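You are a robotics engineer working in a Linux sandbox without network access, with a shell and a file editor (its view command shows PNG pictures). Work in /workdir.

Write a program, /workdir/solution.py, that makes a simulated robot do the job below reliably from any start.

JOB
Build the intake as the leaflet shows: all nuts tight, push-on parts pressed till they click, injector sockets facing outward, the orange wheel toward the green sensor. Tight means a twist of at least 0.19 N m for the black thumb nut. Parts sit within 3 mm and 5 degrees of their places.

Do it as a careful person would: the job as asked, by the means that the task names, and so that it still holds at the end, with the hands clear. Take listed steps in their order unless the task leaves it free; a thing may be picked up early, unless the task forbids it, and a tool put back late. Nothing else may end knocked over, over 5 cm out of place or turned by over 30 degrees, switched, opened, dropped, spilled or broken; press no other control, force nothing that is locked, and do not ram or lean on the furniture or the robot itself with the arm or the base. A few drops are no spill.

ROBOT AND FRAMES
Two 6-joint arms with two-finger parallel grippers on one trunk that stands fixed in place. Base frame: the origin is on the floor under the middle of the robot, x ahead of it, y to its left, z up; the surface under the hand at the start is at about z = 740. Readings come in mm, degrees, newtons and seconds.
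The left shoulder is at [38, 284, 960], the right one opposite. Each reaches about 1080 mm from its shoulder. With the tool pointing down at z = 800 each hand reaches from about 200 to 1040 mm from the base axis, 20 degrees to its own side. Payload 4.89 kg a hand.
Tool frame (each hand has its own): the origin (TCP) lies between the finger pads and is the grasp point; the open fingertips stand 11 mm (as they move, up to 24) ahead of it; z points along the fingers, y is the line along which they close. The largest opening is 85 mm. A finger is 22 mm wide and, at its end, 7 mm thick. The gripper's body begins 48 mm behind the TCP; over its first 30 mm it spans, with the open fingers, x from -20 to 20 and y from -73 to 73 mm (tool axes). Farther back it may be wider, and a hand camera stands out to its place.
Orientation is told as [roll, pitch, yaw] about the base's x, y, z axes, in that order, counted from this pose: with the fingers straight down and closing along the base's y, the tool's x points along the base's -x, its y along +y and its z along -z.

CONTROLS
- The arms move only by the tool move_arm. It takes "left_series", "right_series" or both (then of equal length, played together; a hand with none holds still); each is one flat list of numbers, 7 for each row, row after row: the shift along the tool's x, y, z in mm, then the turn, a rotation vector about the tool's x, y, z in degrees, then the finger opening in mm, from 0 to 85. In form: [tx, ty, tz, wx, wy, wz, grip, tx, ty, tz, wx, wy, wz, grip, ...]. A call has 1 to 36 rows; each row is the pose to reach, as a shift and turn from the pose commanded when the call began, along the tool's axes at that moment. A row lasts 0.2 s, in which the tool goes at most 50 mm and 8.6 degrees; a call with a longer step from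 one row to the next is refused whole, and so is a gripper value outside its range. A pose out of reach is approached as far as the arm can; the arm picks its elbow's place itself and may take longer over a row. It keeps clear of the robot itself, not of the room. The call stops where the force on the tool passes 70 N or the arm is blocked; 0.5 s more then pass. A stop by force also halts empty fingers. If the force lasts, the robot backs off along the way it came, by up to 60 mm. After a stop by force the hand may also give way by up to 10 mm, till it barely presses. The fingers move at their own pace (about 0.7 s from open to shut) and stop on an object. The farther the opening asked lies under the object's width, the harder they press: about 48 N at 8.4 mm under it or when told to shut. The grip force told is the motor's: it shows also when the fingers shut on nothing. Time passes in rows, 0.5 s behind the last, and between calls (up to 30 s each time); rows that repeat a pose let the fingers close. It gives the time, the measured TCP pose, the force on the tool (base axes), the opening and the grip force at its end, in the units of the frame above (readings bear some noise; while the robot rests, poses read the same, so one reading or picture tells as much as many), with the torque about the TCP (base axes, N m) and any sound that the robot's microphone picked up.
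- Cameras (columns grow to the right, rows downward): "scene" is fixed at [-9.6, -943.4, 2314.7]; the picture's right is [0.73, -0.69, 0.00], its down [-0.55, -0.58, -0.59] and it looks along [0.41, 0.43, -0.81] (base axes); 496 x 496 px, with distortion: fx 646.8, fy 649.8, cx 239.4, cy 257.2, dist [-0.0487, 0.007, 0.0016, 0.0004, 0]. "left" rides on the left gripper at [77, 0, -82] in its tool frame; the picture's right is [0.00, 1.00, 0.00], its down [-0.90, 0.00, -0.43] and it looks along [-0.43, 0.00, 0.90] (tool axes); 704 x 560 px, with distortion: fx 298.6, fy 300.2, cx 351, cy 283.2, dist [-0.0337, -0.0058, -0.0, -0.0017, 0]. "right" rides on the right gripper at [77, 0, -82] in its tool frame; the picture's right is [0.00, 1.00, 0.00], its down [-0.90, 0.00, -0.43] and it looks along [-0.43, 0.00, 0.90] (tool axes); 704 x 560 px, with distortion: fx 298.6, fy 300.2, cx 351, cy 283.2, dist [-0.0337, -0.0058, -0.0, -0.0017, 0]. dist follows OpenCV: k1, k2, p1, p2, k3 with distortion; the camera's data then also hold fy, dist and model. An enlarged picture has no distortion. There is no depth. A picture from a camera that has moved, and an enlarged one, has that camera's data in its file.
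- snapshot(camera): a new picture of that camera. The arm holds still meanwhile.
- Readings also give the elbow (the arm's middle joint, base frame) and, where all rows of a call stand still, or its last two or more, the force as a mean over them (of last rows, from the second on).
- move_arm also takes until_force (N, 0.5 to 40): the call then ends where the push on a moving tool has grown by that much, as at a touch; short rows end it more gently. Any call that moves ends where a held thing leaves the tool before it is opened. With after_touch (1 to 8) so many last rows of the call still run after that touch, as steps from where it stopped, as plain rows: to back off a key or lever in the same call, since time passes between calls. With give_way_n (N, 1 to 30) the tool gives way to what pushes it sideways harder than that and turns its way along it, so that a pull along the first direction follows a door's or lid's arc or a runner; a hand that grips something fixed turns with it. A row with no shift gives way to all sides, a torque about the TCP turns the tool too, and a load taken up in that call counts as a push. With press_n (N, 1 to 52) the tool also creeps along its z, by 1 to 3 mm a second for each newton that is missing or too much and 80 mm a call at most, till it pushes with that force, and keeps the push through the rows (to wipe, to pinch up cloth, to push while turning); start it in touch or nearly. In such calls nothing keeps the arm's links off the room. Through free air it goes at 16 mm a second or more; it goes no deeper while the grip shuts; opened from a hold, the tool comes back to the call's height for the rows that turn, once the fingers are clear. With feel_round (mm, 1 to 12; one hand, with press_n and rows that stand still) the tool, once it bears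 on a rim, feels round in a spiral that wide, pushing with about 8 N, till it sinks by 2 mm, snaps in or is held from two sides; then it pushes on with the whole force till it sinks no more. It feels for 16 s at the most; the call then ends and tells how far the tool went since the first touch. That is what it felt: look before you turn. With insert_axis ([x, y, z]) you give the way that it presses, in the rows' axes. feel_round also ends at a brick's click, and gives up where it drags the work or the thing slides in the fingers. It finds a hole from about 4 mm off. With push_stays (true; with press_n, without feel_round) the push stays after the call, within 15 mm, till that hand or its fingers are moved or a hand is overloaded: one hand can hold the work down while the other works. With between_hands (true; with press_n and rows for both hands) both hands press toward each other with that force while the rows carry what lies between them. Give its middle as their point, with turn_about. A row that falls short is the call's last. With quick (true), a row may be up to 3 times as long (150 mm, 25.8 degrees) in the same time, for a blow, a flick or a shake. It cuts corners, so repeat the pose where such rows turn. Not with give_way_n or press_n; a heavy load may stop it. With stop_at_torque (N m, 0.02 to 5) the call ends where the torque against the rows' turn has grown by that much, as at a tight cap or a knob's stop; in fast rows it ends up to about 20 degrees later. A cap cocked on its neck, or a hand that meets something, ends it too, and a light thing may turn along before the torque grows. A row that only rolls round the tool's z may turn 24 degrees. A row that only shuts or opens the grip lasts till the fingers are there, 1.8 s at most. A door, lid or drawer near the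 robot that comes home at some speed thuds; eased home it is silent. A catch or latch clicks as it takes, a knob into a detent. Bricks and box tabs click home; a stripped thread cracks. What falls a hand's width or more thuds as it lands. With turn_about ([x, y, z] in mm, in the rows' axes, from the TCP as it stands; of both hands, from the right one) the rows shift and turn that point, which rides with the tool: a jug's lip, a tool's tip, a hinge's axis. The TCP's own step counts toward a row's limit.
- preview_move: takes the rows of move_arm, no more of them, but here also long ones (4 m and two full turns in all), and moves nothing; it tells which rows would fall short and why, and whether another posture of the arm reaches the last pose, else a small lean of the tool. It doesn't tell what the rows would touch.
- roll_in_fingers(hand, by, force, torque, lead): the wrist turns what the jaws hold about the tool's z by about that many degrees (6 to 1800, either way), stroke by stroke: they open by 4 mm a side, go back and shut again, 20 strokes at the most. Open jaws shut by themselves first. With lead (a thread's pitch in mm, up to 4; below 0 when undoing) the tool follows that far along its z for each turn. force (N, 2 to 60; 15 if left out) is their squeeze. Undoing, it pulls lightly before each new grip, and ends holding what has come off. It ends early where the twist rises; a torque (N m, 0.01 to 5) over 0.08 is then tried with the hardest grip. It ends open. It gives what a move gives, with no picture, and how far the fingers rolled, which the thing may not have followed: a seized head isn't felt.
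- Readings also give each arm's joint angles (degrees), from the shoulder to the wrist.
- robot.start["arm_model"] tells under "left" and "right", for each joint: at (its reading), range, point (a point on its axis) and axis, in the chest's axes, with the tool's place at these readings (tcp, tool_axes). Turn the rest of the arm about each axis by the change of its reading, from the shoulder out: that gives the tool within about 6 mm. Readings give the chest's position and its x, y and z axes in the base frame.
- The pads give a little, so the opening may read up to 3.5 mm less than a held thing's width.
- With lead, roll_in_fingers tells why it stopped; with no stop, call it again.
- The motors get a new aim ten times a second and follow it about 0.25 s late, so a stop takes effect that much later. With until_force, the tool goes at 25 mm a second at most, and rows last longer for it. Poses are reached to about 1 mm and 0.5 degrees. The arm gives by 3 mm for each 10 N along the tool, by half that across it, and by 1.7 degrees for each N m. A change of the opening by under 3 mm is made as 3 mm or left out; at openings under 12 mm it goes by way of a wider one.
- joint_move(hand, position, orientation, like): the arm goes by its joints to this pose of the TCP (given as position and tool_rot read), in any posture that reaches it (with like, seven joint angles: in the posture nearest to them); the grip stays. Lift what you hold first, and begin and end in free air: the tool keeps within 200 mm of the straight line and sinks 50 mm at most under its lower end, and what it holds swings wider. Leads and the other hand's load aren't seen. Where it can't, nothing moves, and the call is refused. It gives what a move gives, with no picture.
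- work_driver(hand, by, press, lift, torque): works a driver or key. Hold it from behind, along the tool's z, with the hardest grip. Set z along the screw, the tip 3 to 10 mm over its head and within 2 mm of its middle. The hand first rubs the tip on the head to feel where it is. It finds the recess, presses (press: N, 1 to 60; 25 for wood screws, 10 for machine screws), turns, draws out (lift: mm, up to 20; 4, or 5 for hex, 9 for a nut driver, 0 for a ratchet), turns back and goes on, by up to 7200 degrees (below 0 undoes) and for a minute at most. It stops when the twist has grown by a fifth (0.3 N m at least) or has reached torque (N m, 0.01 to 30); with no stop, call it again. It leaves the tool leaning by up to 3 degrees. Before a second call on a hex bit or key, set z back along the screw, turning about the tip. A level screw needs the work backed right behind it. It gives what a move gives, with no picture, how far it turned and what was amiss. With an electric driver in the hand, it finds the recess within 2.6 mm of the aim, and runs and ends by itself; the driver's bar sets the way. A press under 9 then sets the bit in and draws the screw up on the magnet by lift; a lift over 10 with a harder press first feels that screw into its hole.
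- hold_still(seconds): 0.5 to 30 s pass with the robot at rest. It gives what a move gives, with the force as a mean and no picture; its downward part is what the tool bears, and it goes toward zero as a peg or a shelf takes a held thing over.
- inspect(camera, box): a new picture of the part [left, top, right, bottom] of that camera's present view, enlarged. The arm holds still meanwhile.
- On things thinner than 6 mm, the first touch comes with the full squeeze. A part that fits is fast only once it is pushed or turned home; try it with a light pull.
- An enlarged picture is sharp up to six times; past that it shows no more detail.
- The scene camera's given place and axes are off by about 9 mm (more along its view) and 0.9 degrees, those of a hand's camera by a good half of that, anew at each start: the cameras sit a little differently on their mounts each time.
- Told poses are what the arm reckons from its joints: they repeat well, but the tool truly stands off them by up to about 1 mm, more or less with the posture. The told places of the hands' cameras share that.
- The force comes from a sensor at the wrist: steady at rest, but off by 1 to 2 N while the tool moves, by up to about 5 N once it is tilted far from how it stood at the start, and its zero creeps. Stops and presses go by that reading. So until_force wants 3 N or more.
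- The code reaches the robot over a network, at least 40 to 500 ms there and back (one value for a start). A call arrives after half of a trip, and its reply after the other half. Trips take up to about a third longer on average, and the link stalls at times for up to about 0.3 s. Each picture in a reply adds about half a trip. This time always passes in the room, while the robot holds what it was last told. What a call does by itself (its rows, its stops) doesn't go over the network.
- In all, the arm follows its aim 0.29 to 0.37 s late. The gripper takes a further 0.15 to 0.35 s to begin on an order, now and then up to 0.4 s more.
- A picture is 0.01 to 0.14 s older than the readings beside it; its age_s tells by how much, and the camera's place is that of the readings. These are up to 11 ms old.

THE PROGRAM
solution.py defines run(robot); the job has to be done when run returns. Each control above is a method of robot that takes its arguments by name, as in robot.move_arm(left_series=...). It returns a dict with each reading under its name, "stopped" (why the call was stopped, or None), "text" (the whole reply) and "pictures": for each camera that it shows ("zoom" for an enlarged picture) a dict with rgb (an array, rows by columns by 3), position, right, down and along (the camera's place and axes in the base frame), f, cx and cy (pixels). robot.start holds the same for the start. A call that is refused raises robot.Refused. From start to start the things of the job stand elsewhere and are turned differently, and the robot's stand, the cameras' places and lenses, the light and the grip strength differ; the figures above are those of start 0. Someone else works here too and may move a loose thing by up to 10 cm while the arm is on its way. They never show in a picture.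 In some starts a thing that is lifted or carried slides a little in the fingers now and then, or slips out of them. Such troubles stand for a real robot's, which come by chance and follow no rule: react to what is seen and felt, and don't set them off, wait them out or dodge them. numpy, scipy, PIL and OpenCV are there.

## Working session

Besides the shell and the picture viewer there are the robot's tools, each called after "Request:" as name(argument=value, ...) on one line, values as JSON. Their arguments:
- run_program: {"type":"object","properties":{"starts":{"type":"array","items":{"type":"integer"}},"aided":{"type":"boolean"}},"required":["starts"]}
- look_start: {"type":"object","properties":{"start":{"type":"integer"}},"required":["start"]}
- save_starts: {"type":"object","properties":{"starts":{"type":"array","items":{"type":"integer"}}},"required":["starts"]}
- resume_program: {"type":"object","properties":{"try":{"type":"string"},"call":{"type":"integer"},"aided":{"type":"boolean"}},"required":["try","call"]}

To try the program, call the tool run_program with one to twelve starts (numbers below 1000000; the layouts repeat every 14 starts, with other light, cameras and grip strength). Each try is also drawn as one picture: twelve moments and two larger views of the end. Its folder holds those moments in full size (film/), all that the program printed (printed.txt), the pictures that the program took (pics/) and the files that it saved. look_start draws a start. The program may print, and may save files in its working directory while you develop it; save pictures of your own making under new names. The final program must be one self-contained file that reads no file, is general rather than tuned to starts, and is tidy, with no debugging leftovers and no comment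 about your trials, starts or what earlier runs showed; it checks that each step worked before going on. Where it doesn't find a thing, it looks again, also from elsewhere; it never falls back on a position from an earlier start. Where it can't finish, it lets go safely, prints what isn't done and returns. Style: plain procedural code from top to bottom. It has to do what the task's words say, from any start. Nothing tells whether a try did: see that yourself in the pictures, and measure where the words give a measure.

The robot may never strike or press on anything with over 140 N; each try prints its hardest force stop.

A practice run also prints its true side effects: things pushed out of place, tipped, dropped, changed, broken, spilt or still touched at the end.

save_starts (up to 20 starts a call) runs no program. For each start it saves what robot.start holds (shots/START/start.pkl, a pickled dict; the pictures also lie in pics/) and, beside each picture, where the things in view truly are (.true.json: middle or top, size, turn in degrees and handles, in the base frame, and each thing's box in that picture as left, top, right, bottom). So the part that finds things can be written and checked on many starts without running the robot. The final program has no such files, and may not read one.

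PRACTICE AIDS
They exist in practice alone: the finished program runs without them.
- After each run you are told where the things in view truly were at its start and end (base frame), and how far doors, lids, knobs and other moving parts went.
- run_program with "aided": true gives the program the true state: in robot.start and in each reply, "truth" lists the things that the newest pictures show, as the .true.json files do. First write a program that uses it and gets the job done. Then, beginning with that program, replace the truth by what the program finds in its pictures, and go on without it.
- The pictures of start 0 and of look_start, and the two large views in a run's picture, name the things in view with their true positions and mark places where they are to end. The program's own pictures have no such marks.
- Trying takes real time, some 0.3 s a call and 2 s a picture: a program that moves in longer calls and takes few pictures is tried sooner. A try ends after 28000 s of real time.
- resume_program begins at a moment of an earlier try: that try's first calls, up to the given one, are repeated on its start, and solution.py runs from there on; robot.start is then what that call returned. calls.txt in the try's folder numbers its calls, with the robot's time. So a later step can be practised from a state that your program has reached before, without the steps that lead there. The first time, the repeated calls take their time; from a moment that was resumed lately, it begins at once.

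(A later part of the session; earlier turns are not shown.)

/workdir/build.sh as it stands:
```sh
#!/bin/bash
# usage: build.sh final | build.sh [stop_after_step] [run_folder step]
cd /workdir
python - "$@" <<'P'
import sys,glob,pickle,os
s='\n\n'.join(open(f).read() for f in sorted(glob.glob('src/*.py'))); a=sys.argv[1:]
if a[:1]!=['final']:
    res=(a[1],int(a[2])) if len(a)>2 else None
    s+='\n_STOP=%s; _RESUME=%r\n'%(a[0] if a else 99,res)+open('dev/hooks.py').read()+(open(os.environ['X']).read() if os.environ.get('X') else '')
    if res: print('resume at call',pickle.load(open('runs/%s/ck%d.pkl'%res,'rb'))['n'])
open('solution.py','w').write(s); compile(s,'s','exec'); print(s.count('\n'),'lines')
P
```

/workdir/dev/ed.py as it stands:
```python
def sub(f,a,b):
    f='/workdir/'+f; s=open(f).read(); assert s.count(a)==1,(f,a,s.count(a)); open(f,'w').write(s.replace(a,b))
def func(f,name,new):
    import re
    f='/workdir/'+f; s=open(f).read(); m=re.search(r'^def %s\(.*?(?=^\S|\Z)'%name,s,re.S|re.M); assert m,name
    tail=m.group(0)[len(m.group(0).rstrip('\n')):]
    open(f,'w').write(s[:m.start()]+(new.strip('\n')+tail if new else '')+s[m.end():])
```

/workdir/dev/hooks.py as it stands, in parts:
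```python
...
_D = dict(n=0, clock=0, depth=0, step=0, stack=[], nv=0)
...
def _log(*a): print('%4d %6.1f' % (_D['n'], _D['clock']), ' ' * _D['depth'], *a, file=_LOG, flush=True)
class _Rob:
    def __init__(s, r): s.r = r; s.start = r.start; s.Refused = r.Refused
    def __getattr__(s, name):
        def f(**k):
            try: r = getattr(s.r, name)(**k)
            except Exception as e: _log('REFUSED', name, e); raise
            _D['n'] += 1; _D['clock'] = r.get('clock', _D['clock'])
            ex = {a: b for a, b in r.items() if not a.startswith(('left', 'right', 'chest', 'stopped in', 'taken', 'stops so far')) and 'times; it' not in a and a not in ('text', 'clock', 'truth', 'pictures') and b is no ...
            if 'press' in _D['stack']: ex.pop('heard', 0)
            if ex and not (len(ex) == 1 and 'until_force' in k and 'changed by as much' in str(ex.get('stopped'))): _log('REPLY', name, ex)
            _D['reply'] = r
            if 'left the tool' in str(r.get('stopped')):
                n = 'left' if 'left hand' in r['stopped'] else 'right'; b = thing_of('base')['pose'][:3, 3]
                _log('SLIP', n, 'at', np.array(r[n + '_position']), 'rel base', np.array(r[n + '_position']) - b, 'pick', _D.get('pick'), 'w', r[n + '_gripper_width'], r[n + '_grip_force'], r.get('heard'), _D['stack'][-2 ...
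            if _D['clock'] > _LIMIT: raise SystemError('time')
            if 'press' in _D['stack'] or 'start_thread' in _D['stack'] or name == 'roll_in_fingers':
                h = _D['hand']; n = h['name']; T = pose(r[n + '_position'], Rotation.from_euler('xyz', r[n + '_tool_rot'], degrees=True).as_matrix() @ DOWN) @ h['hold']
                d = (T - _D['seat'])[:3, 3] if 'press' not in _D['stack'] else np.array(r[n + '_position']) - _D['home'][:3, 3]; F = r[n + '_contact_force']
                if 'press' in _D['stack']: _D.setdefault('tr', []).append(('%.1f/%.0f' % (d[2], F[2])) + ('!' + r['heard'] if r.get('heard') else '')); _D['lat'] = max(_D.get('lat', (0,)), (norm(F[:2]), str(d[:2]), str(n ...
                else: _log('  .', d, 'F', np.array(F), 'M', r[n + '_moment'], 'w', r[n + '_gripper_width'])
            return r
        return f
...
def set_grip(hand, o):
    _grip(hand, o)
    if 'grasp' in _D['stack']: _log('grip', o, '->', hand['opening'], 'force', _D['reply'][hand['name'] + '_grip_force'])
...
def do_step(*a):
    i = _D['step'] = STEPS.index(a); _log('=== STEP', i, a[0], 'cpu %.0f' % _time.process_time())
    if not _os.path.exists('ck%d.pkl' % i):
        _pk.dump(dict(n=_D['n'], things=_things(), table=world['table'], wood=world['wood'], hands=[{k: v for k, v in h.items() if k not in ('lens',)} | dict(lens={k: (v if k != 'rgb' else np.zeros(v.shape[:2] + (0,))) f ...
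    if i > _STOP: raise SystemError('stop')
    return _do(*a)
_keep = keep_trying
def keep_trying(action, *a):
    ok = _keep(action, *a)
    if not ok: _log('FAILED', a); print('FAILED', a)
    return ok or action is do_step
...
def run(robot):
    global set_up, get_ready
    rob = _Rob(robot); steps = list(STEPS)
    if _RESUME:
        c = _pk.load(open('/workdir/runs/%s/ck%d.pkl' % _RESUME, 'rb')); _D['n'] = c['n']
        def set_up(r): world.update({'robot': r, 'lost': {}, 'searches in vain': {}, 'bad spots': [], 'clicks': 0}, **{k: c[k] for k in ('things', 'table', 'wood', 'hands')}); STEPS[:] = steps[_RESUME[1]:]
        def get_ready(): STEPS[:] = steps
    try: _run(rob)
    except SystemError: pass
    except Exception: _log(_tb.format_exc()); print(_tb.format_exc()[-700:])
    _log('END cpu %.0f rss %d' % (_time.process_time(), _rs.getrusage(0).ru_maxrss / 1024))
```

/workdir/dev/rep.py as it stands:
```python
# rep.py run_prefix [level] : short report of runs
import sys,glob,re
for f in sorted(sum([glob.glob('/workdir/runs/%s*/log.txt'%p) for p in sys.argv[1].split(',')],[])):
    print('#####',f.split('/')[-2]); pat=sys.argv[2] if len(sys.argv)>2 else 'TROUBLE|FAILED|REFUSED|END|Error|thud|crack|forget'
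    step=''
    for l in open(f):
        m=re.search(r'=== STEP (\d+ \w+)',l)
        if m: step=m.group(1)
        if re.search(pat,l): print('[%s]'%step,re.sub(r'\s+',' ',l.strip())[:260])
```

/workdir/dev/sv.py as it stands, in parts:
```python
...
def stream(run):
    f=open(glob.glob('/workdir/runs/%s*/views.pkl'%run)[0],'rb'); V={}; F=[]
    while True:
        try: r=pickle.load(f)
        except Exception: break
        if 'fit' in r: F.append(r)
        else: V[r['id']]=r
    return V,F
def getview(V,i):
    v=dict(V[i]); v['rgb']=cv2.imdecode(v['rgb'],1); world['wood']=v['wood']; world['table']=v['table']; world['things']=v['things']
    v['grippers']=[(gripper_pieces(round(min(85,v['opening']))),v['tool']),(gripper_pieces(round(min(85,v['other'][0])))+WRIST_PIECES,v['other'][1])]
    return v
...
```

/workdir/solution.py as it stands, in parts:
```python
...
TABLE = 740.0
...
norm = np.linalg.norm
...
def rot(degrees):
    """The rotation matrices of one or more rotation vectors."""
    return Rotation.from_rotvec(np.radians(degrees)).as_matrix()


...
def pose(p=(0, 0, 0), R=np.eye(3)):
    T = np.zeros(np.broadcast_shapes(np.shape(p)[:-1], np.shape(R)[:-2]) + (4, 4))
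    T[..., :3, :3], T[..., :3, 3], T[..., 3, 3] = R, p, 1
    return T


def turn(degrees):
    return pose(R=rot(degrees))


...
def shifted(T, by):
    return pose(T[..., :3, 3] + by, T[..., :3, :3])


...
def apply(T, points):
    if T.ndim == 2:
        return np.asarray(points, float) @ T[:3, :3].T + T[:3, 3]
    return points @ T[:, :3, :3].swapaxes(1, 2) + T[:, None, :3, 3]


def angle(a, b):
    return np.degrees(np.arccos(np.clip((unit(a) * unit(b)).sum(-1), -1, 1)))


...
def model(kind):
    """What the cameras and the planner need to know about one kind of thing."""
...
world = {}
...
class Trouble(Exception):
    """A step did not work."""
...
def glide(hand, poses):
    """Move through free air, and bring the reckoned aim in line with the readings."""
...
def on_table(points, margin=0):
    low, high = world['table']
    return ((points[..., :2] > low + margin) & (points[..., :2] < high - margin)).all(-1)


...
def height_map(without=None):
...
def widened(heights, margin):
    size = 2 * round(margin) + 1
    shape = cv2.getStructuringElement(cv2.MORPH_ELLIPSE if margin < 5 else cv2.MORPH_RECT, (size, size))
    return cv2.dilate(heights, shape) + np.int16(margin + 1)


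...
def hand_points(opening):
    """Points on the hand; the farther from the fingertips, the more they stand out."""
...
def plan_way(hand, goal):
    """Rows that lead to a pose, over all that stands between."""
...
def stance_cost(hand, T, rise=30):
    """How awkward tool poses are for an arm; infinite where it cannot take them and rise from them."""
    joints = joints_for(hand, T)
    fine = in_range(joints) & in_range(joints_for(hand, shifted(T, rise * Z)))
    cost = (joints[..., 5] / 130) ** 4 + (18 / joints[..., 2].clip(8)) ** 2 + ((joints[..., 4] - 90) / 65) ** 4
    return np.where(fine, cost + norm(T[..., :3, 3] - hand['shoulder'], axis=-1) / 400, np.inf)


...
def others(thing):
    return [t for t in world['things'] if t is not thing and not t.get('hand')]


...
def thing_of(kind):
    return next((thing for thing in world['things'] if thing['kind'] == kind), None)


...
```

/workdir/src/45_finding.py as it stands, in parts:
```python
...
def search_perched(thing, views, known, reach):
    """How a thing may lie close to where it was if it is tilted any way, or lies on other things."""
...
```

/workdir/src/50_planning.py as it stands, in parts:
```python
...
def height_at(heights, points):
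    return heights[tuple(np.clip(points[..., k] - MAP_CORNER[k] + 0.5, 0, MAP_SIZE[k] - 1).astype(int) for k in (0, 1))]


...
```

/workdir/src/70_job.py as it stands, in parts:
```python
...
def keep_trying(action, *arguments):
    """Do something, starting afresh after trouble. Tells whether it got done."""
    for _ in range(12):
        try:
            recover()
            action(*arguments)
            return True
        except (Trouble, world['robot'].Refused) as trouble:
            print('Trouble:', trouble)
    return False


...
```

```bash
cd /workdir && cat > dev/x2.py <<'E'
# experiment: let parts fall on purpose to practise the recovery (not on the two far layouts)
_LIMIT = 4600
_rng = np.random.default_rng(); _ins = insert; _dropped = set()
def insert(hand, support, place, gap):
    i = _D['step']; b = thing_of('base')['pose'][:3, 3]; thing = hand['held']; kind = thing['kind']
    plain = norm(b[:2] - (907, -172)) < 15 or norm(b[:2] - (855, -70)) < 15
    if i not in _dropped and not plain and kind != 'cover' and (_rng.random() < 0.75 or i > 13 or i == 4):
        H = widened(height_map(others()), 12); over = _rng.random() < _OVER and kind != 'rail'
        pts = np.vstack([hand_points(60), apply(hand['hold'], model(kind)['skin'][::10])])
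        for _ in range(60):
            xy = b[:2] + _rng.uniform((-130, -200), (-60 if i < 12 else 60, 200)) if over else hand['aim'][:2, 3] + _rng.uniform(-80, 80, 2)
            T = pose([*xy, 0], rot(_rng.normal(0, 18, 3)) @ hand['aim'][:3, :3])
            P = apply(T, pts); T = shifted(T, ((np.maximum(height_at(H, P), TABLE + 10) - P[:, 2]).max() + _rng.uniform(3, 15 if over else 60)) * Z)
            rows = on_table(T[:3, 3], 90) and stance_cost(hand, T) < 9 and plan_way(hand, T)
            if rows:
                _dropped.add(i); glide(hand, rows); _log('DROP', kind, 'over' if over else 'table', (T @ hand['hold'])[:3, 3] - b)
                set_grip(hand, hand['width'] + 20)
                raise Trouble('not lost?')
    _dropped.add(i)
    return _ins(hand, support, place, gap)
_OVER = 0.35
E
python - <<'E'
import sys; sys.path.insert(0,'dev')
from ed import *
D='dev/hooks.py'
sub(D,"if _D['clock'] > _LIMIT: raise SystemError('time')","if _D['clock'] > _LIMIT: raise _Stop('time')")
sub(D,"raise SystemError('stop')","raise _Stop('stop')")
sub(D,"except SystemError: pass","except _Stop: pass")
sub(D,"class _Rob:","class _Stop(BaseException): pass\nclass _Rob:")
sub(D,"""    ok = _keep(action, *a)
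""","""    def logged(*a):
        try: return action(*a)
        except Trouble as e:
            if not getattr(e, 'seen', 0): _log('TROUBLE', e)
            raise
        except Exception: _log('Error', _tb.format_exc()); raise
    ok = _keep(logged, *a)
""")
sub('src/70_job.py',"except (Trouble, world['robot'].Refused) as trouble:","except (Trouble, world['robot'].Refused, ValueError, IndexError) as trouble:")
E
X=dev/x2.py ./build.sh 99; python -m pyflakes solution.py 2>/dev/null | head
cat > dev/t_perch.py <<'E'
# offline smoke test of the perched search: parts at their seats in recorded views
exec(open('/workdir/dev/sv.py').read().split("if __name__")[0])
V,F=stream('017_start26')
for f in F:
    if f['top']=='check_seated' and f['fit'] in sys.argv[1:]:
        v=getview(V,f['ids'][0]); known=[t for t in v['things'] if not t.get('hand') and norm(t['pose'][:3,3]-f['T'][:3,3])>5]
        thing=dict(kind=f['fit'],pose=shifted(f['T']@turn(60*X),[10,-8,0])); t0=time.process_time()
        r=search_perched(thing,[v],known,25); c=apply(f['T'],model(f['fit'])['centre'])
        print(f['fit'],[(round(m,2),round(q,2),(apply(T,model(f['fit'])['centre'])-c).round(),angle(T[:3,2],Z).round()) for m,q,T in r[:2]],round(time.process_time()-t0,1))
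E
python dev/t_perch.py "green sensor" throttle filter nut
```

```text
2073 lines
nut [(np.float64(1.58), np.float64(0.76), array([-0.,  2.,  2.]), np.float64(3.0)), (np.float64(1.31), np.float64(0.48), array([-2.,  4.,  9.]), np.float64(130.0))] 3.1
nut [(np.float64(1.37), np.float64(0.74), array([-6.,  7.,  8.]), np.float64(89.0)), (np.float64(1.32), np.float64(0.58), array([ -3., -22., -45.]), np.float64(149.0))] 2.5
nut [(np.float64(1.08), np.float64(0.46), array([-2.,  3.,  5.]), np.float64(118.0)), (np.float64(1.06), np.float64(0.61), array([0., 2., 5.]), np.float64(29.0))] 2.8
nut [(np.float64(1.43), np.float64(0.63), array([-1.,  0.,  6.]), np.float64(174.0)), (np.float64(1.41), np.float64(0.58), array([-5.,  2.,  8.]), np.float64(99.0))] 2.9
green sensor [(np.float64(1.18), np.float64(0.48), array([ 5., -3., -4.]), np.float64(93.0)), (np.float64(1.08), np.float64(0.48), array([ 2., -4.,  2.]), np.float64(94.0))] 2.7
throttle [(np.float64(0.82), np.float64(0.4), array([-12.,  -3.,  21.]), np.float64(130.0)), (np.float64(0.72), np.float64(0.34), array([-13.,  -2.,  15.]), np.float64(159.0))] 2.7
filter [(np.float64(0.82), np.float64(0.4), array([-4.,  1., 16.]), np.float64(161.0)), (np.float64(0.71), np.float64(0.33), array([24.,  5.,  9.]), np.float64(87.0))] 2.8
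```

Request:
run_program(starts=[30,41,29,31,35,39], aided=true)

```text
start 30: the program ran to its end; ended at 125 s after 42 calls; force stops 0; side effects: in injector2 is still touched; picture: runs/018_start30/film.png
truly, at the start (base frame, mm): red fuel rail middle [830.0, 109.0, 754.0], turned -177.0 degrees; carbon plenum cover middle [717.0, -137.0, 769.0], turned -98.0 degrees; short silver trumpet middle [950.0, -711.0, 758.0], turned -126.0 degrees; long blue trumpet middle [890.0, -381.0, 767.0], turned 132.0 degrees; long blue trumpet middle [762.0, -397.0, 767.0], turned -117.0 degrees; short silver trumpet middle [923.0, -605.0, 758.0], turned 108.0 degrees; fuel injector middle [653.0, 142.0, 748.0], turned -95.0 degrees; fuel injector middle [936.0, 250.0, 748.0], turned -84.0 degrees; fuel injector middle [798.0, 339.0, 748.0], turned 22.0 degrees; fuel injector middle [1010.0, -23.0, 748.0], turned 70.0 degrees; black thumb nut middle [830.0, 262.0, 747.0], turned -84.0 degrees; black thumb nut middle [677.0, 216.0, 747.0], turned 42.0 degrees; black thumb nut middle [614.0, -101.0, 747.0], turned 147.0 degrees; black thumb nut middle [731.0, 207.0, 747.0], turned -161.0 degrees; grey pressure sensor middle [893.0, -484.0, 750.0], turned 30.0 degrees; green temperature sensor middle [852.0, -549.0, 749.0], turned 35.0 degrees
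truly, at the end (base frame, mm): red fuel rail middle [830.0, 109.0, 754.0], turned -177.0 degrees; carbon plenum cover middle [717.0, -137.0, 769.0], turned -98.0 degrees; short silver trumpet middle [950.0, -711.0, 758.0], turned -126.0 degrees; long blue trumpet middle [890.0, -381.0, 767.0], turned 132.0 degrees; long blue trumpet middle [762.0, -397.0, 767.0], turned -117.0 degrees; short silver trumpet middle [923.0, -605.0, 758.0], turned 108.0 degrees; fuel injector middle [653.0, 142.0, 748.0], turned -95.0 degrees; fuel injector middle [936.0, 250.0, 748.0], turned -84.0 degrees; fuel injector middle [798.0, 340.0, 773.0], turned 23.0 degrees; fuel injector middle [1010.0, -23.0, 748.0], turned 70.0 degrees; black thumb nut middle [830.0, 262.0, 747.0], turned -84.0 degrees; black thumb nut middle [677.0, 216.0, 747.0], turned 42.0 degrees; black thumb nut middle [614.0, -101.0, 747.0], turned 147.0 degrees; black thumb nut middle [731.0, 207.0, 747.0], turned -161.0 degrees; grey pressure sensor middle [893.0, -484.0, 750.0], turned 30.0 degrees; green temperature sensor middle [852.0, -549.0, 749.0], turned 35.0 degrees
py", line 1984, in f
    _log(name, *map(_brief, a)); _D['depth'] += 1; _D['stack'].append(name)
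    ~~~~^^^^^^^^^^^^^^^^^^^^^^^
  File "solution.py", line 1977, in _brief
    if isinstance(x, dict): return x.get('name') or (x.get('kind') and '%s%s' % (x['kind'], centre_of(x).round())) or ('hold' in x and 'leg[%s w%.0f %s last=%s%s cost%.1f]' % (x['hand']['name'], x['width'], x['pick_room'], x.get('last'), ' H' * ('second' in x), x['cost'])) or 'dict'
                                                                                                                                                                                                               ~^^^^^^^^^^^^^
KeyError: 'pick_room'

start 41: the program ran to its end; ended at 138 s after 44 calls; force stops 0; side effects: in injector0 is still touched; picture: runs/018_start41/film.png
truly, at the start (base frame, mm): red fuel rail middle [731.0, -85.0, 754.0], turned 90.0 degrees; carbon plenum cover middle [627.0, -104.0, 769.0], turned -88.0 degrees; short silver trumpet middle [907.0, -344.0, 758.0], turned 4.0 degrees; long blue trumpet middle [950.0, -146.0, 767.0], turned 89.0 degrees; long blue trumpet middle [965.0, -432.0, 767.0], turned -146.0 degrees; short silver trumpet middle [702.0, -373.0, 758.0], turned -89.0 degrees; fuel injector middle [626.0, 199.0, 748.0], turned -87.0 degrees; fuel injector middle [724.0, 171.0, 748.0], turned -98.0 degrees; fuel injector middle [659.0, 259.0, 748.0], turned -126.0 degrees; fuel injector middle [955.0, 0.0, 748.0], turned -6.0 degrees; black thumb nut middle [924.0, 365.0, 747.0], turned 122.0 degrees; black thumb nut middle [705.0, 381.0, 747.0], turned 110.0 degrees; black thumb nut middle [697.0, 129.0, 747.0], turned 98.0 degrees; black thumb nut middle [652.0, 394.0, 747.0], turned 161.0 degrees; grey pressure sensor middle [938.0,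 -277.0, 750.0], turned -13.0 degrees; green temperature sensor middle [612.0, -452.0, 749.0], turned -89.0 degrees
truly, at the end (base frame, mm): red fuel rail middle [731.0, -85.0, 754.0], turned 90.0 degrees; carbon plenum cover middle [627.0, -104.0, 769.0], turned -88.0 degrees; short silver trumpet middle [907.0, -344.0, 758.0], turned 4.0 degrees; long blue trumpet middle [950.0, -146.0, 767.0], turned 89.0 degrees; long blue trumpet middle [965.0, -432.0, 767.0], turned -146.0 degrees; short silver trumpet middle [702.0, -373.0, 758.0], turned -89.0 degrees; fuel injector middle [626.0, 200.0, 773.0], turned -86.0 degrees; fuel injector middle [724.0, 171.0, 748.0], turned -98.0 degrees; fuel injector middle [659.0, 259.0, 748.0], turned -126.0 degrees; fuel injector middle [955.0, 0.0, 748.0], turned -6.0 degrees; black thumb nut middle [924.0, 365.0, 747.0], turned 122.0 degrees; black thumb nut middle [705.0, 381.0, 747.0], turned 110.0 degrees; black thumb nut middle [697.0, 129.0, 747.0], turned 98.0 degrees; black thumb nut middle [652.0, 394.0, 747.0], turned 161.0 degrees; grey pressure sensor middle [938.0, -277.0, 750.0], turned -13.0 degrees; green temperature sensor middle [612.0, -452.0, 749.0], turned -89.0 degrees
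py", line 1984, in f
    _log(name, *map(_brief, a)); _D['depth'] += 1; _D['stack'].append(name)
    ~~~~^^^^^^^^^^^^^^^^^^^^^^^
  File "solution.py", line 1977, in _brief
    if isinstance(x, dict): return x.get('name') or (x.get('kind') and '%s%s' % (x['kind'], centre_of(x).round())) or ('hold' in x and 'leg[%s w%.0f %s last=%s%s cost%.1f]' % (x['hand']['name'], x['width'], x['pick_room'], x.get('last'), ' H' * ('second' in x), x['cost'])) or 'dict'
                                                                                                                                                                                                               ~^^^^^^^^^^^^^
KeyError: 'pick_room'

start 29: the program ran to its end; ended at 135 s after 47 calls; force stops 0; side effects: in injector3 is still touched; picture: runs/018_start29/film.png
truly, at the start (base frame, mm): red fuel rail middle [807.0, 74.0, 754.0], turned 7.0 degrees; carbon plenum cover middle [579.0, -253.0, 769.0], turned -93.0 degrees; short silver trumpet middle [639.0, -639.0, 758.0], turned -1.0 degrees; long blue trumpet middle [904.0, -343.0, 767.0], turned 126.0 degrees; long blue trumpet middle [1025.0, -577.0, 767.0], turned -97.0 degrees; short silver trumpet middle [770.0, -412.0, 758.0], turned -144.0 degrees; fuel injector middle [832.0, 239.0, 748.0], turned -79.0 degrees; fuel injector middle [893.0, -106.0, 748.0], turned 108.0 degrees; fuel injector middle [665.0, -65.0, 750.0], turned -164.0 degrees; fuel injector middle [1007.0, 222.0, 748.0], turned 37.0 degrees; black thumb nut middle [770.0, 263.0, 747.0], turned -112.0 degrees; black thumb nut middle [686.0, 362.0, 747.0], turned -89.0 degrees; black thumb nut middle [628.0, 168.0, 747.0], turned 79.0 degrees; black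 thumb nut middle [611.0, 80.0, 747.0], turned 31.0 degrees; grey pressure sensor middle [858.0, -567.0, 750.0], turned 47.0 degrees; green temperature sensor middle [534.0, -601.0, 749.0], turned 146.0 degrees
truly, at the end (base frame, mm): red fuel rail middle [807.0, 74.0, 754.0], turned 7.0 degrees; carbon plenum cover middle [579.0, -253.0, 769.0], turned -93.0 degrees; short silver trumpet middle [639.0, -639.0, 758.0], turned -1.0 degrees; long blue trumpet middle [904.0, -343.0, 767.0], turned 126.0 degrees; long blue trumpet middle [1025.0, -577.0, 767.0], turned -97.0 degrees; short silver trumpet middle [770.0, -412.0, 758.0], turned -144.0 degrees; fuel injector middle [891.0, 265.0, 748.0], turned -90.0 degrees; fuel injector middle [893.0, -106.0, 748.0], turned 108.0 degrees; fuel injector middle [665.0, -65.0, 750.0], turned -164.0 degrees; fuel injector middle [1007.0, 222.0, 772.0], turned 36.0 degrees; black thumb nut middle [770.0, 263.0, 747.0], turned -112.0 degrees; black thumb nut middle [686.0, 362.0, 747.0], turned -89.0 degrees; black thumb nut middle [628.0, 168.0, 747.0], turned 79.0 degrees; black thumb nut middle [611.0, 80.0, 747.0], turned 31.0 degrees; grey pressure sensor middle [858.0, -567.0, 750.0], turned 47.0 degrees; green temperature sensor middle [534.0, -601.0, 749.0], turned 146.0 degrees
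Trouble: the injector is no longer at its place
py", line 1984, in f
    _log(name, *map(_brief, a)); _D['depth'] += 1; _D['stack'].append(name)
    ~~~~^^^^^^^^^^^^^^^^^^^^^^^
  File "solution.py", line 1977, in _brief
    if isinstance(x, dict): return x.get('name') or (x.get('kind') and '%s%s' % (x['kind'], centre_of(x).round())) or ('hold' in x and 'leg[%s w%.0f %s last=%s%s cost%.1f]' % (x['hand']['name'], x['width'], x['pick_room'], x.get('last'), ' H' * ('second' in x), x['cost'])) or 'dict'
                                                                                                                                                                                                               ~^^^^^^^^^^^^^
KeyError: 'pick_room'

start 31: the program ran to its end; ended at 122 s after 44 calls; force stops 0; side effects: in injector1 is still touched; picture: runs/018_start31/film.png
truly, at the start (base frame, mm): red fuel rail middle [724.0, 132.0, 754.0], turned 165.0 degrees; carbon plenum cover middle [549.0, -146.0, 769.0], turned -84.0 degrees; short silver trumpet middle [754.0, -648.0, 758.0], turned -88.0 degrees; long blue trumpet middle [840.0, -415.0, 767.0], turned 134.0 degrees; long blue trumpet middle [559.0, -555.0, 767.0], turned 72.0 degrees; short silver trumpet middle [599.0, -374.0, 758.0], turned -88.0 degrees; fuel injector middle [949.0, 273.0, 748.0], turned -52.0 degrees; fuel injector middle [545.0, 339.0, 748.0], turned -159.0 degrees; fuel injector middle [783.0, 365.0, 748.0], turned 90.0 degrees; fuel injector middle [795.0, 295.0, 748.0], turned 101.0 degrees; black thumb nut middle [509.0, 83.0, 747.0], turned -38.0 degrees; black thumb nut middle [720.0, 311.0, 747.0], turned -149.0 degrees; black thumb nut middle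 [530.0, 216.0, 747.0], turned -175.0 degrees; black thumb nut middle [491.0, 286.0, 747.0], turned 134.0 degrees; grey pressure sensor middle [491.0, -432.0, 750.0], turned -132.0 degrees; green temperature sensor middle [676.0, -500.0, 749.0], turned -153.0 degrees
truly, at the end (base frame, mm): red fuel rail middle [724.0, 132.0, 754.0], turned 165.0 degrees; carbon plenum cover middle [549.0, -146.0, 769.0], turned -84.0 degrees; short silver trumpet middle [754.0, -648.0, 758.0], turned -88.0 degrees; long blue trumpet middle [840.0, -415.0, 767.0], turned 134.0 degrees; long blue trumpet middle [559.0, -555.0, 767.0], turned 72.0 degrees; short silver trumpet middle [599.0, -374.0, 758.0], turned -88.0 degrees; fuel injector middle [949.0, 273.0, 748.0], turned -52.0 degrees; fuel injector middle [544.0, 339.0, 772.0], turned -159.0 degrees; fuel injector middle [783.0, 365.0, 748.0], turned 90.0 degrees; fuel injector middle [795.0, 295.0, 748.0], turned 101.0 degrees; black thumb nut middle [509.0, 83.0, 747.0], turned -38.0 degrees; black thumb nut middle [720.0, 311.0, 747.0], turned -149.0 degrees; black thumb nut middle [530.0, 216.0, 747.0], turned -175.0 degrees; black thumb nut middle [491.0, 286.0, 747.0], turned 134.0 degrees; grey pressure sensor middle [491.0, -432.0, 750.0], turned -132.0 degrees; green temperature sensor middle [676.0, -500.0, 749.0], turned -153.0 degrees
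py", line 1984, in f
    _log(name, *map(_brief, a)); _D['depth'] += 1; _D['stack'].append(name)
    ~~~~^^^^^^^^^^^^^^^^^^^^^^^
  File "solution.py", line 1977, in _brief
    if isinstance(x, dict): return x.get('name') or (x.get('kind') and '%s%s' % (x['kind'], centre_of(x).round())) or ('hold' in x and 'leg[%s w%.0f %s last=%s%s cost%.1f]' % (x['hand']['name'], x['width'], x['pick_room'], x.get('last'), ' H' * ('second' in x), x['cost'])) or 'dict'
                                                                                                                                                                                                               ~^^^^^^^^^^^^^
KeyError: 'pick_room'

start 35: the program ran to its end; ended at 147 s after 44 calls; force stops 0; side effects: in injector2 is still touched; picture: runs/018_start35/film.png
truly, at the start (base frame, mm): red fuel rail middle [691.0, 416.0, 754.0], turned -31.0 degrees; carbon plenum cover middle [603.0, -36.0, 769.0], turned 91.0 degrees; short silver trumpet middle [603.0, -525.0, 758.0], turned -98.0 degrees; long blue trumpet middle [682.0, -485.0, 767.0], turned 63.0 degrees; long blue trumpet middle [795.0, -578.0, 767.0], turned 139.0 degrees; short silver trumpet middle [712.0, -310.0, 758.0], turned -6.0 degrees; fuel injector middle [877.0, 59.0, 748.0], turned 173.0 degrees; fuel injector middle [927.0, 132.0, 748.0], turned 61.0 degrees; fuel injector middle [525.0, 317.0, 748.0], turned 35.0 degrees; fuel injector middle [848.0, 132.0, 748.0], turned -96.0 degrees; black thumb nut middle [730.0, 204.0, 747.0], turned 23.0 degrees; black thumb nut middle [646.0, 199.0, 747.0], turned 86.0 degrees; black thumb nut middle [959.0, 193.0, 747.0], turned 175.0 degrees; black thumb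 nut middle [591.0, 287.0, 747.0], turned 170.0 degrees; grey pressure sensor middle [853.0, -390.0, 750.0], turned 16.0 degrees; green temperature sensor middle [539.0, -296.0, 749.0], turned -76.0 degrees
truly, at the end (base frame, mm): red fuel rail middle [691.0, 416.0, 754.0], turned -31.0 degrees; carbon plenum cover middle [603.0, -36.0, 769.0], turned 91.0 degrees; short silver trumpet middle [603.0, -525.0, 758.0], turned -98.0 degrees; long blue trumpet middle [682.0, -485.0, 767.0], turned 63.0 degrees; long blue trumpet middle [795.0, -578.0, 767.0], turned 139.0 degrees; short silver trumpet middle [712.0, -310.0, 758.0], turned -6.0 degrees; fuel injector middle [877.0, 59.0, 748.0], turned 173.0 degrees; fuel injector middle [927.0, 132.0, 748.0], turned 61.0 degrees; fuel injector middle [525.0, 318.0, 773.0], turned 35.0 degrees; fuel injector middle [848.0, 132.0, 748.0], turned -96.0 degrees; black thumb nut middle [730.0, 204.0, 747.0], turned 23.0 degrees; black thumb nut middle [646.0, 199.0, 747.0], turned 86.0 degrees; black thumb nut middle [959.0, 193.0, 747.0], turned 175.0 degrees; black thumb nut middle [591.0, 287.0, 747.0], turned 170.0 degrees; grey pressure sensor middle [853.0, -390.0, 750.0], turned 16.0 degrees; green temperature sensor middle [539.0, -296.0, 749.0], turned -76.0 degrees
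py", line 1984, in f
    _log(name, *map(_brief, a)); _D['depth'] += 1; _D['stack'].append(name)
    ~~~~^^^^^^^^^^^^^^^^^^^^^^^
  File "solution.py", line 1977, in _brief
    if isinstance(x, dict): return x.get('name') or (x.get('kind') and '%s%s' % (x['kind'], centre_of(x).round())) or ('hold' in x and 'leg[%s w%.0f %s last=%s%s cost%.1f]' % (x['hand']['name'], x['width'], x['pick_room'], x.get('last'), ' H' * ('second' in x), x['cost'])) or 'dict'
                                                                                                                                                                                                               ~^^^^^^^^^^^^^
KeyError: 'pick_room'

start 39: the program ran to its end; ended at 134 s after 49 calls; force stops 0; side effects: in injector1 is still touched; picture: runs/018_start39/film.png
truly, at the start (base frame, mm): red fuel rail middle [605.0, 293.0, 754.0], turned -178.0 degrees; carbon plenum cover middle [429.0, 44.0, 769.0], turned -87.0 degrees; short silver trumpet middle [744.0, -63.0, 758.0], turned 179.0 degrees; long blue trumpet middle [485.0, -375.0, 767.0], turned 173.0 degrees; long blue trumpet middle [730.0, -248.0, 767.0], turned 106.0 degrees; short silver trumpet middle [786.0, -360.0, 758.0], turned 114.0 degrees; fuel injector middle [402.0, 316.0, 748.0], turned 71.0 degrees; fuel injector middle [583.0, 464.0, 748.0], turned 124.0 degrees; fuel injector middle [725.0, 142.0, 748.0], turned 178.0 degrees; fuel injector middle [689.0, 479.0, 748.0], turned 51.0 degrees; black thumb nut middle [525.0, 209.0, 747.0], turned 162.0 degrees; black thumb nut middle [391.0, 393.0, 747.0], turned 15.0 degrees; black thumb nut middle [860.0, 269.0, 747.0], turned 166.0 degrees; black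 thumb nut middle [500.0, 431.0, 747.0], turned 159.0 degrees; grey pressure sensor middle [517.0, 21.0, 750.0], turned -86.0 degrees; green temperature sensor middle [520.0, -89.0, 749.0], turned -33.0 degrees
truly, at the end (base frame, mm): red fuel rail middle [605.0, 293.0, 754.0], turned -178.0 degrees; carbon plenum cover middle [429.0, 44.0, 769.0], turned -87.0 degrees; short silver trumpet middle [744.0, -63.0, 758.0], turned 179.0 degrees; long blue trumpet middle [485.0, -375.0, 767.0], turned 173.0 degrees; long blue trumpet middle [730.0, -248.0, 767.0], turned 106.0 degrees; short silver trumpet middle [786.0, -360.0, 758.0], turned 114.0 degrees; fuel injector middle [493.0, 326.0, 748.0], turned 88.0 degrees; fuel injector middle [583.0, 464.0, 773.0], turned 124.0 degrees; fuel injector middle [725.0, 142.0, 748.0], turned 178.0 degrees; fuel injector middle [689.0, 479.0, 748.0], turned 51.0 degrees; black thumb nut middle [525.0, 209.0, 747.0], turned 162.0 degrees; black thumb nut middle [391.0, 393.0, 747.0], turned 15.0 degrees; black thumb nut middle [860.0, 269.0, 747.0], turned 166.0 degrees; black thumb nut middle [500.0, 431.0, 747.0], turned 159.0 degrees; grey pressure sensor middle [517.0, 21.0, 750.0], turned -86.0 degrees; green temperature sensor middle [520.0, -89.0, 749.0], turned -33.0 degrees
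Trouble: the injector is no longer at its place
py", line 1984, in f
    _log(name, *map(_brief, a)); _D['depth'] += 1; _D['stack'].append(name)
    ~~~~^^^^^^^^^^^^^^^^^^^^^^^
  File "solution.py", line 1977, in _brief
    if isinstance(x, dict): return x.get('name') or (x.get('kind') and '%s%s' % (x['kind'], centre_of(x).round())) or ('hold' in x and 'leg[%s w%.0f %s last=%s%s cost%.1f]' % (x['hand']['name'], x['width'], x['pick_room'], x.get('last'), ' H' * ('second' in x), x['cost'])) or 'dict'
                                                                                                                                                                                                               ~^^^^^^^^^^^^^
KeyError: 'pick_room'
```

```bash
cd /workdir && sed -i "s/x\['pick_room'\], x.get('last')/x.get('pick_room'), x.get('last')/" dev/hooks.py && X=dev/x2.py ./build.sh 1; grep -h -A1 "pick_up" runs/018*/log.txt | grep fit | cut -c1-120
```

```text
2073 lines
  39  118.1   fit injector v [39] q0.01 [0.7 0.3 0. ] [ 0. -0. -0.]
  44  128.2   fit injector v [44] q0.88 [-0.   0.7 -0. ] [0. 0. 0.]
  39  118.1   fit injector v [39] q0.83 [-0.3  0.4 -0. ] [0. 0. 0.]
  41  116.2   fit injector v [41] q0.82 [ 0.2  0.2 -0. ] [ 0.  0. -0.]
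  41  139.2   fit injector v [41] q0.80 [-0.2  0.6 -0. ] [-0.  -0.   0.1]
  41  119.9   fit injector v [41] q0.03 [-0.6 -1.6 -0. ] [ 0. -0. -0.]
  46  128.2   fit injector v [46] q0.87 [-0.2 -0.2 -0. ] [-0.  0.  0.]
  41  131.0   fit injector v [41] q0.87 [ 0.2  0.3 -0. ] [ 0.  0. -0.]
```

Request:
run_program(starts=[31], aided=true)

```text
start 31: the program ran to its end; ended at 311 s after 148 calls; force stops 0; side effects: none; picture: runs/019_start31/film.png
truly, at the start (base frame, mm): red fuel rail middle [724.0, 132.0, 754.0], turned 165.0 degrees; carbon plenum cover middle [549.0, -146.0, 769.0], turned -84.0 degrees; short silver trumpet middle [754.0, -648.0, 758.0], turned -88.0 degrees; long blue trumpet middle [840.0, -415.0, 767.0], turned 134.0 degrees; long blue trumpet middle [559.0, -555.0, 767.0], turned 72.0 degrees; short silver trumpet middle [599.0, -374.0, 758.0], turned -88.0 degrees; fuel injector middle [949.0, 273.0, 748.0], turned -52.0 degrees; fuel injector middle [545.0, 339.0, 748.0], turned -159.0 degrees; fuel injector middle [783.0, 365.0, 748.0], turned 90.0 degrees; fuel injector middle [795.0, 295.0, 748.0], turned 101.0 degrees; black thumb nut middle [509.0, 83.0, 747.0], turned -38.0 degrees; black thumb nut middle [720.0, 311.0, 747.0], turned -149.0 degrees; black thumb nut middle [530.0, 216.0, 747.0], turned -175.0 degrees; black thumb nut middle [491.0, 286.0, 747.0], turned 134.0 degrees; grey pressure sensor middle [491.0, -432.0, 750.0], turned -132.0 degrees; green temperature sensor middle [676.0, -500.0, 749.0], turned -153.0 degrees
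truly, at the end (base frame, mm): red fuel rail middle [724.0, 132.0, 754.0], turned 165.0 degrees; carbon plenum cover middle [549.0, -146.0, 769.0], turned -84.0 degrees; short silver trumpet middle [754.0, -648.0, 758.0], turned -88.0 degrees; long blue trumpet middle [840.0, -415.0, 767.0], turned 134.0 degrees; long blue trumpet middle [559.0, -555.0, 767.0], turned 72.0 degrees; short silver trumpet middle [599.0, -374.0, 758.0], turned -88.0 degrees; fuel injector middle [949.0, 273.0, 748.0], turned -52.0 degrees; fuel injector middle [675.0, -24.0, 782.0], turned -90.0 degrees; fuel injector middle [783.0, 365.0, 748.0], turned 90.0 degrees; fuel injector middle [675.0, -88.0, 782.0], turned -90.0 degrees; black thumb nut middle [509.0, 83.0, 747.0], turned -38.0 degrees; black thumb nut middle [720.0, 311.0, 747.0], turned -149.0 degrees; black thumb nut middle [530.0, 216.0, 747.0], turned -175.0 degrees; black thumb nut middle [491.0, 286.0, 747.0], turned 134.0 degrees; grey pressure sensor middle [491.0, -432.0, 750.0], turned -132.0 degrees; green temperature sensor middle [676.0, -500.0, 749.0], turned -153.0 degrees
Trouble: the injector slipped out
```

```bash
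cd /workdir && X=dev/x2.py ./build.sh 99; python dev/rep.py 019 'DROP|TROUBLE|look_for|END|search|Error' | tail -12
```

```text
2073 lines
[] 34 71.5 search throttle [29, 32, 34] 4 1.09(0.50)@691,-413,758/0 0.84(0.45)@695,-410,758/0 0.79(0.45)@700,-416,758/0 0.52(0.32)@592,-371,758/0
[] 34 71.5 search silver trumpet [29, 32, 34] 8 1.16(0.50)@596,-375,758/0 0.99(0.38)@751,-649,758/0 -0.26(0.27)@888,-310,758/0 -0.28(0.28)@889,-309,758/0 -0.30(0.32)@939,50,758/0
[] 34 71.5 search grey sensor [29, 32, 34] 5 1.11(0.59)@488,-434,750/91 1.09(0.52)@489,-433,754/90 0.62(0.27)@719,309,754/89 0.58(0.35)@505,83,754/89 0.56(0.32)@498,-431,754/89
[] 34 71.5 search nut [29, 32, 34] 14 1.41(0.66)@507,82,748/0 1.40(0.66)@507,82,748/0 1.38(0.67)@507,82,748/0 1.32(0.61)@528,214,748/0 1.31(0.61)@528,214,748/0
[0 injector] 39 112.4 search injector [39] 3 1.47(0.82)@794,295,748/91 1.46(0.82)@795,295,748/91 1.46(0.82)@795,295,748/91
[0 injector] 58 156.6 DROP injector over [-129.7 201.3 24.4]
[0 injector] 59 158.7 TROUBLE the injector slipped out
[0 injector] 60 160.3 look_for injector
[0 injector] 66 175.1 search injector [64, 66] 3 0.89(0.47)@578,82,749/94 0.66(0.33)@575,71,751/97 0.60(0.30)@578,80,753/59
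[0 injector] 70 181.0 search injector [70] 8 1.49(0.83)@545,339,748/90 1.44(0.82)@545,340,748/90 1.43(0.81)@545,340,748/89 1.41(0.83)@545,339,748/90 0.98(0.38)@541,349,750/82
[1 injector] 112 253.7 search injector [112] 10 1.31(0.79)@579,81,748/90 1.30(0.78)@579,81,748/90 1.28(0.77)@579,81,748/90 1.27(0.75)@579,81,748/89 1.14(0.67)@579,81,748/90
[2 injector] 148 310.9 END cpu 87 rss 272
```

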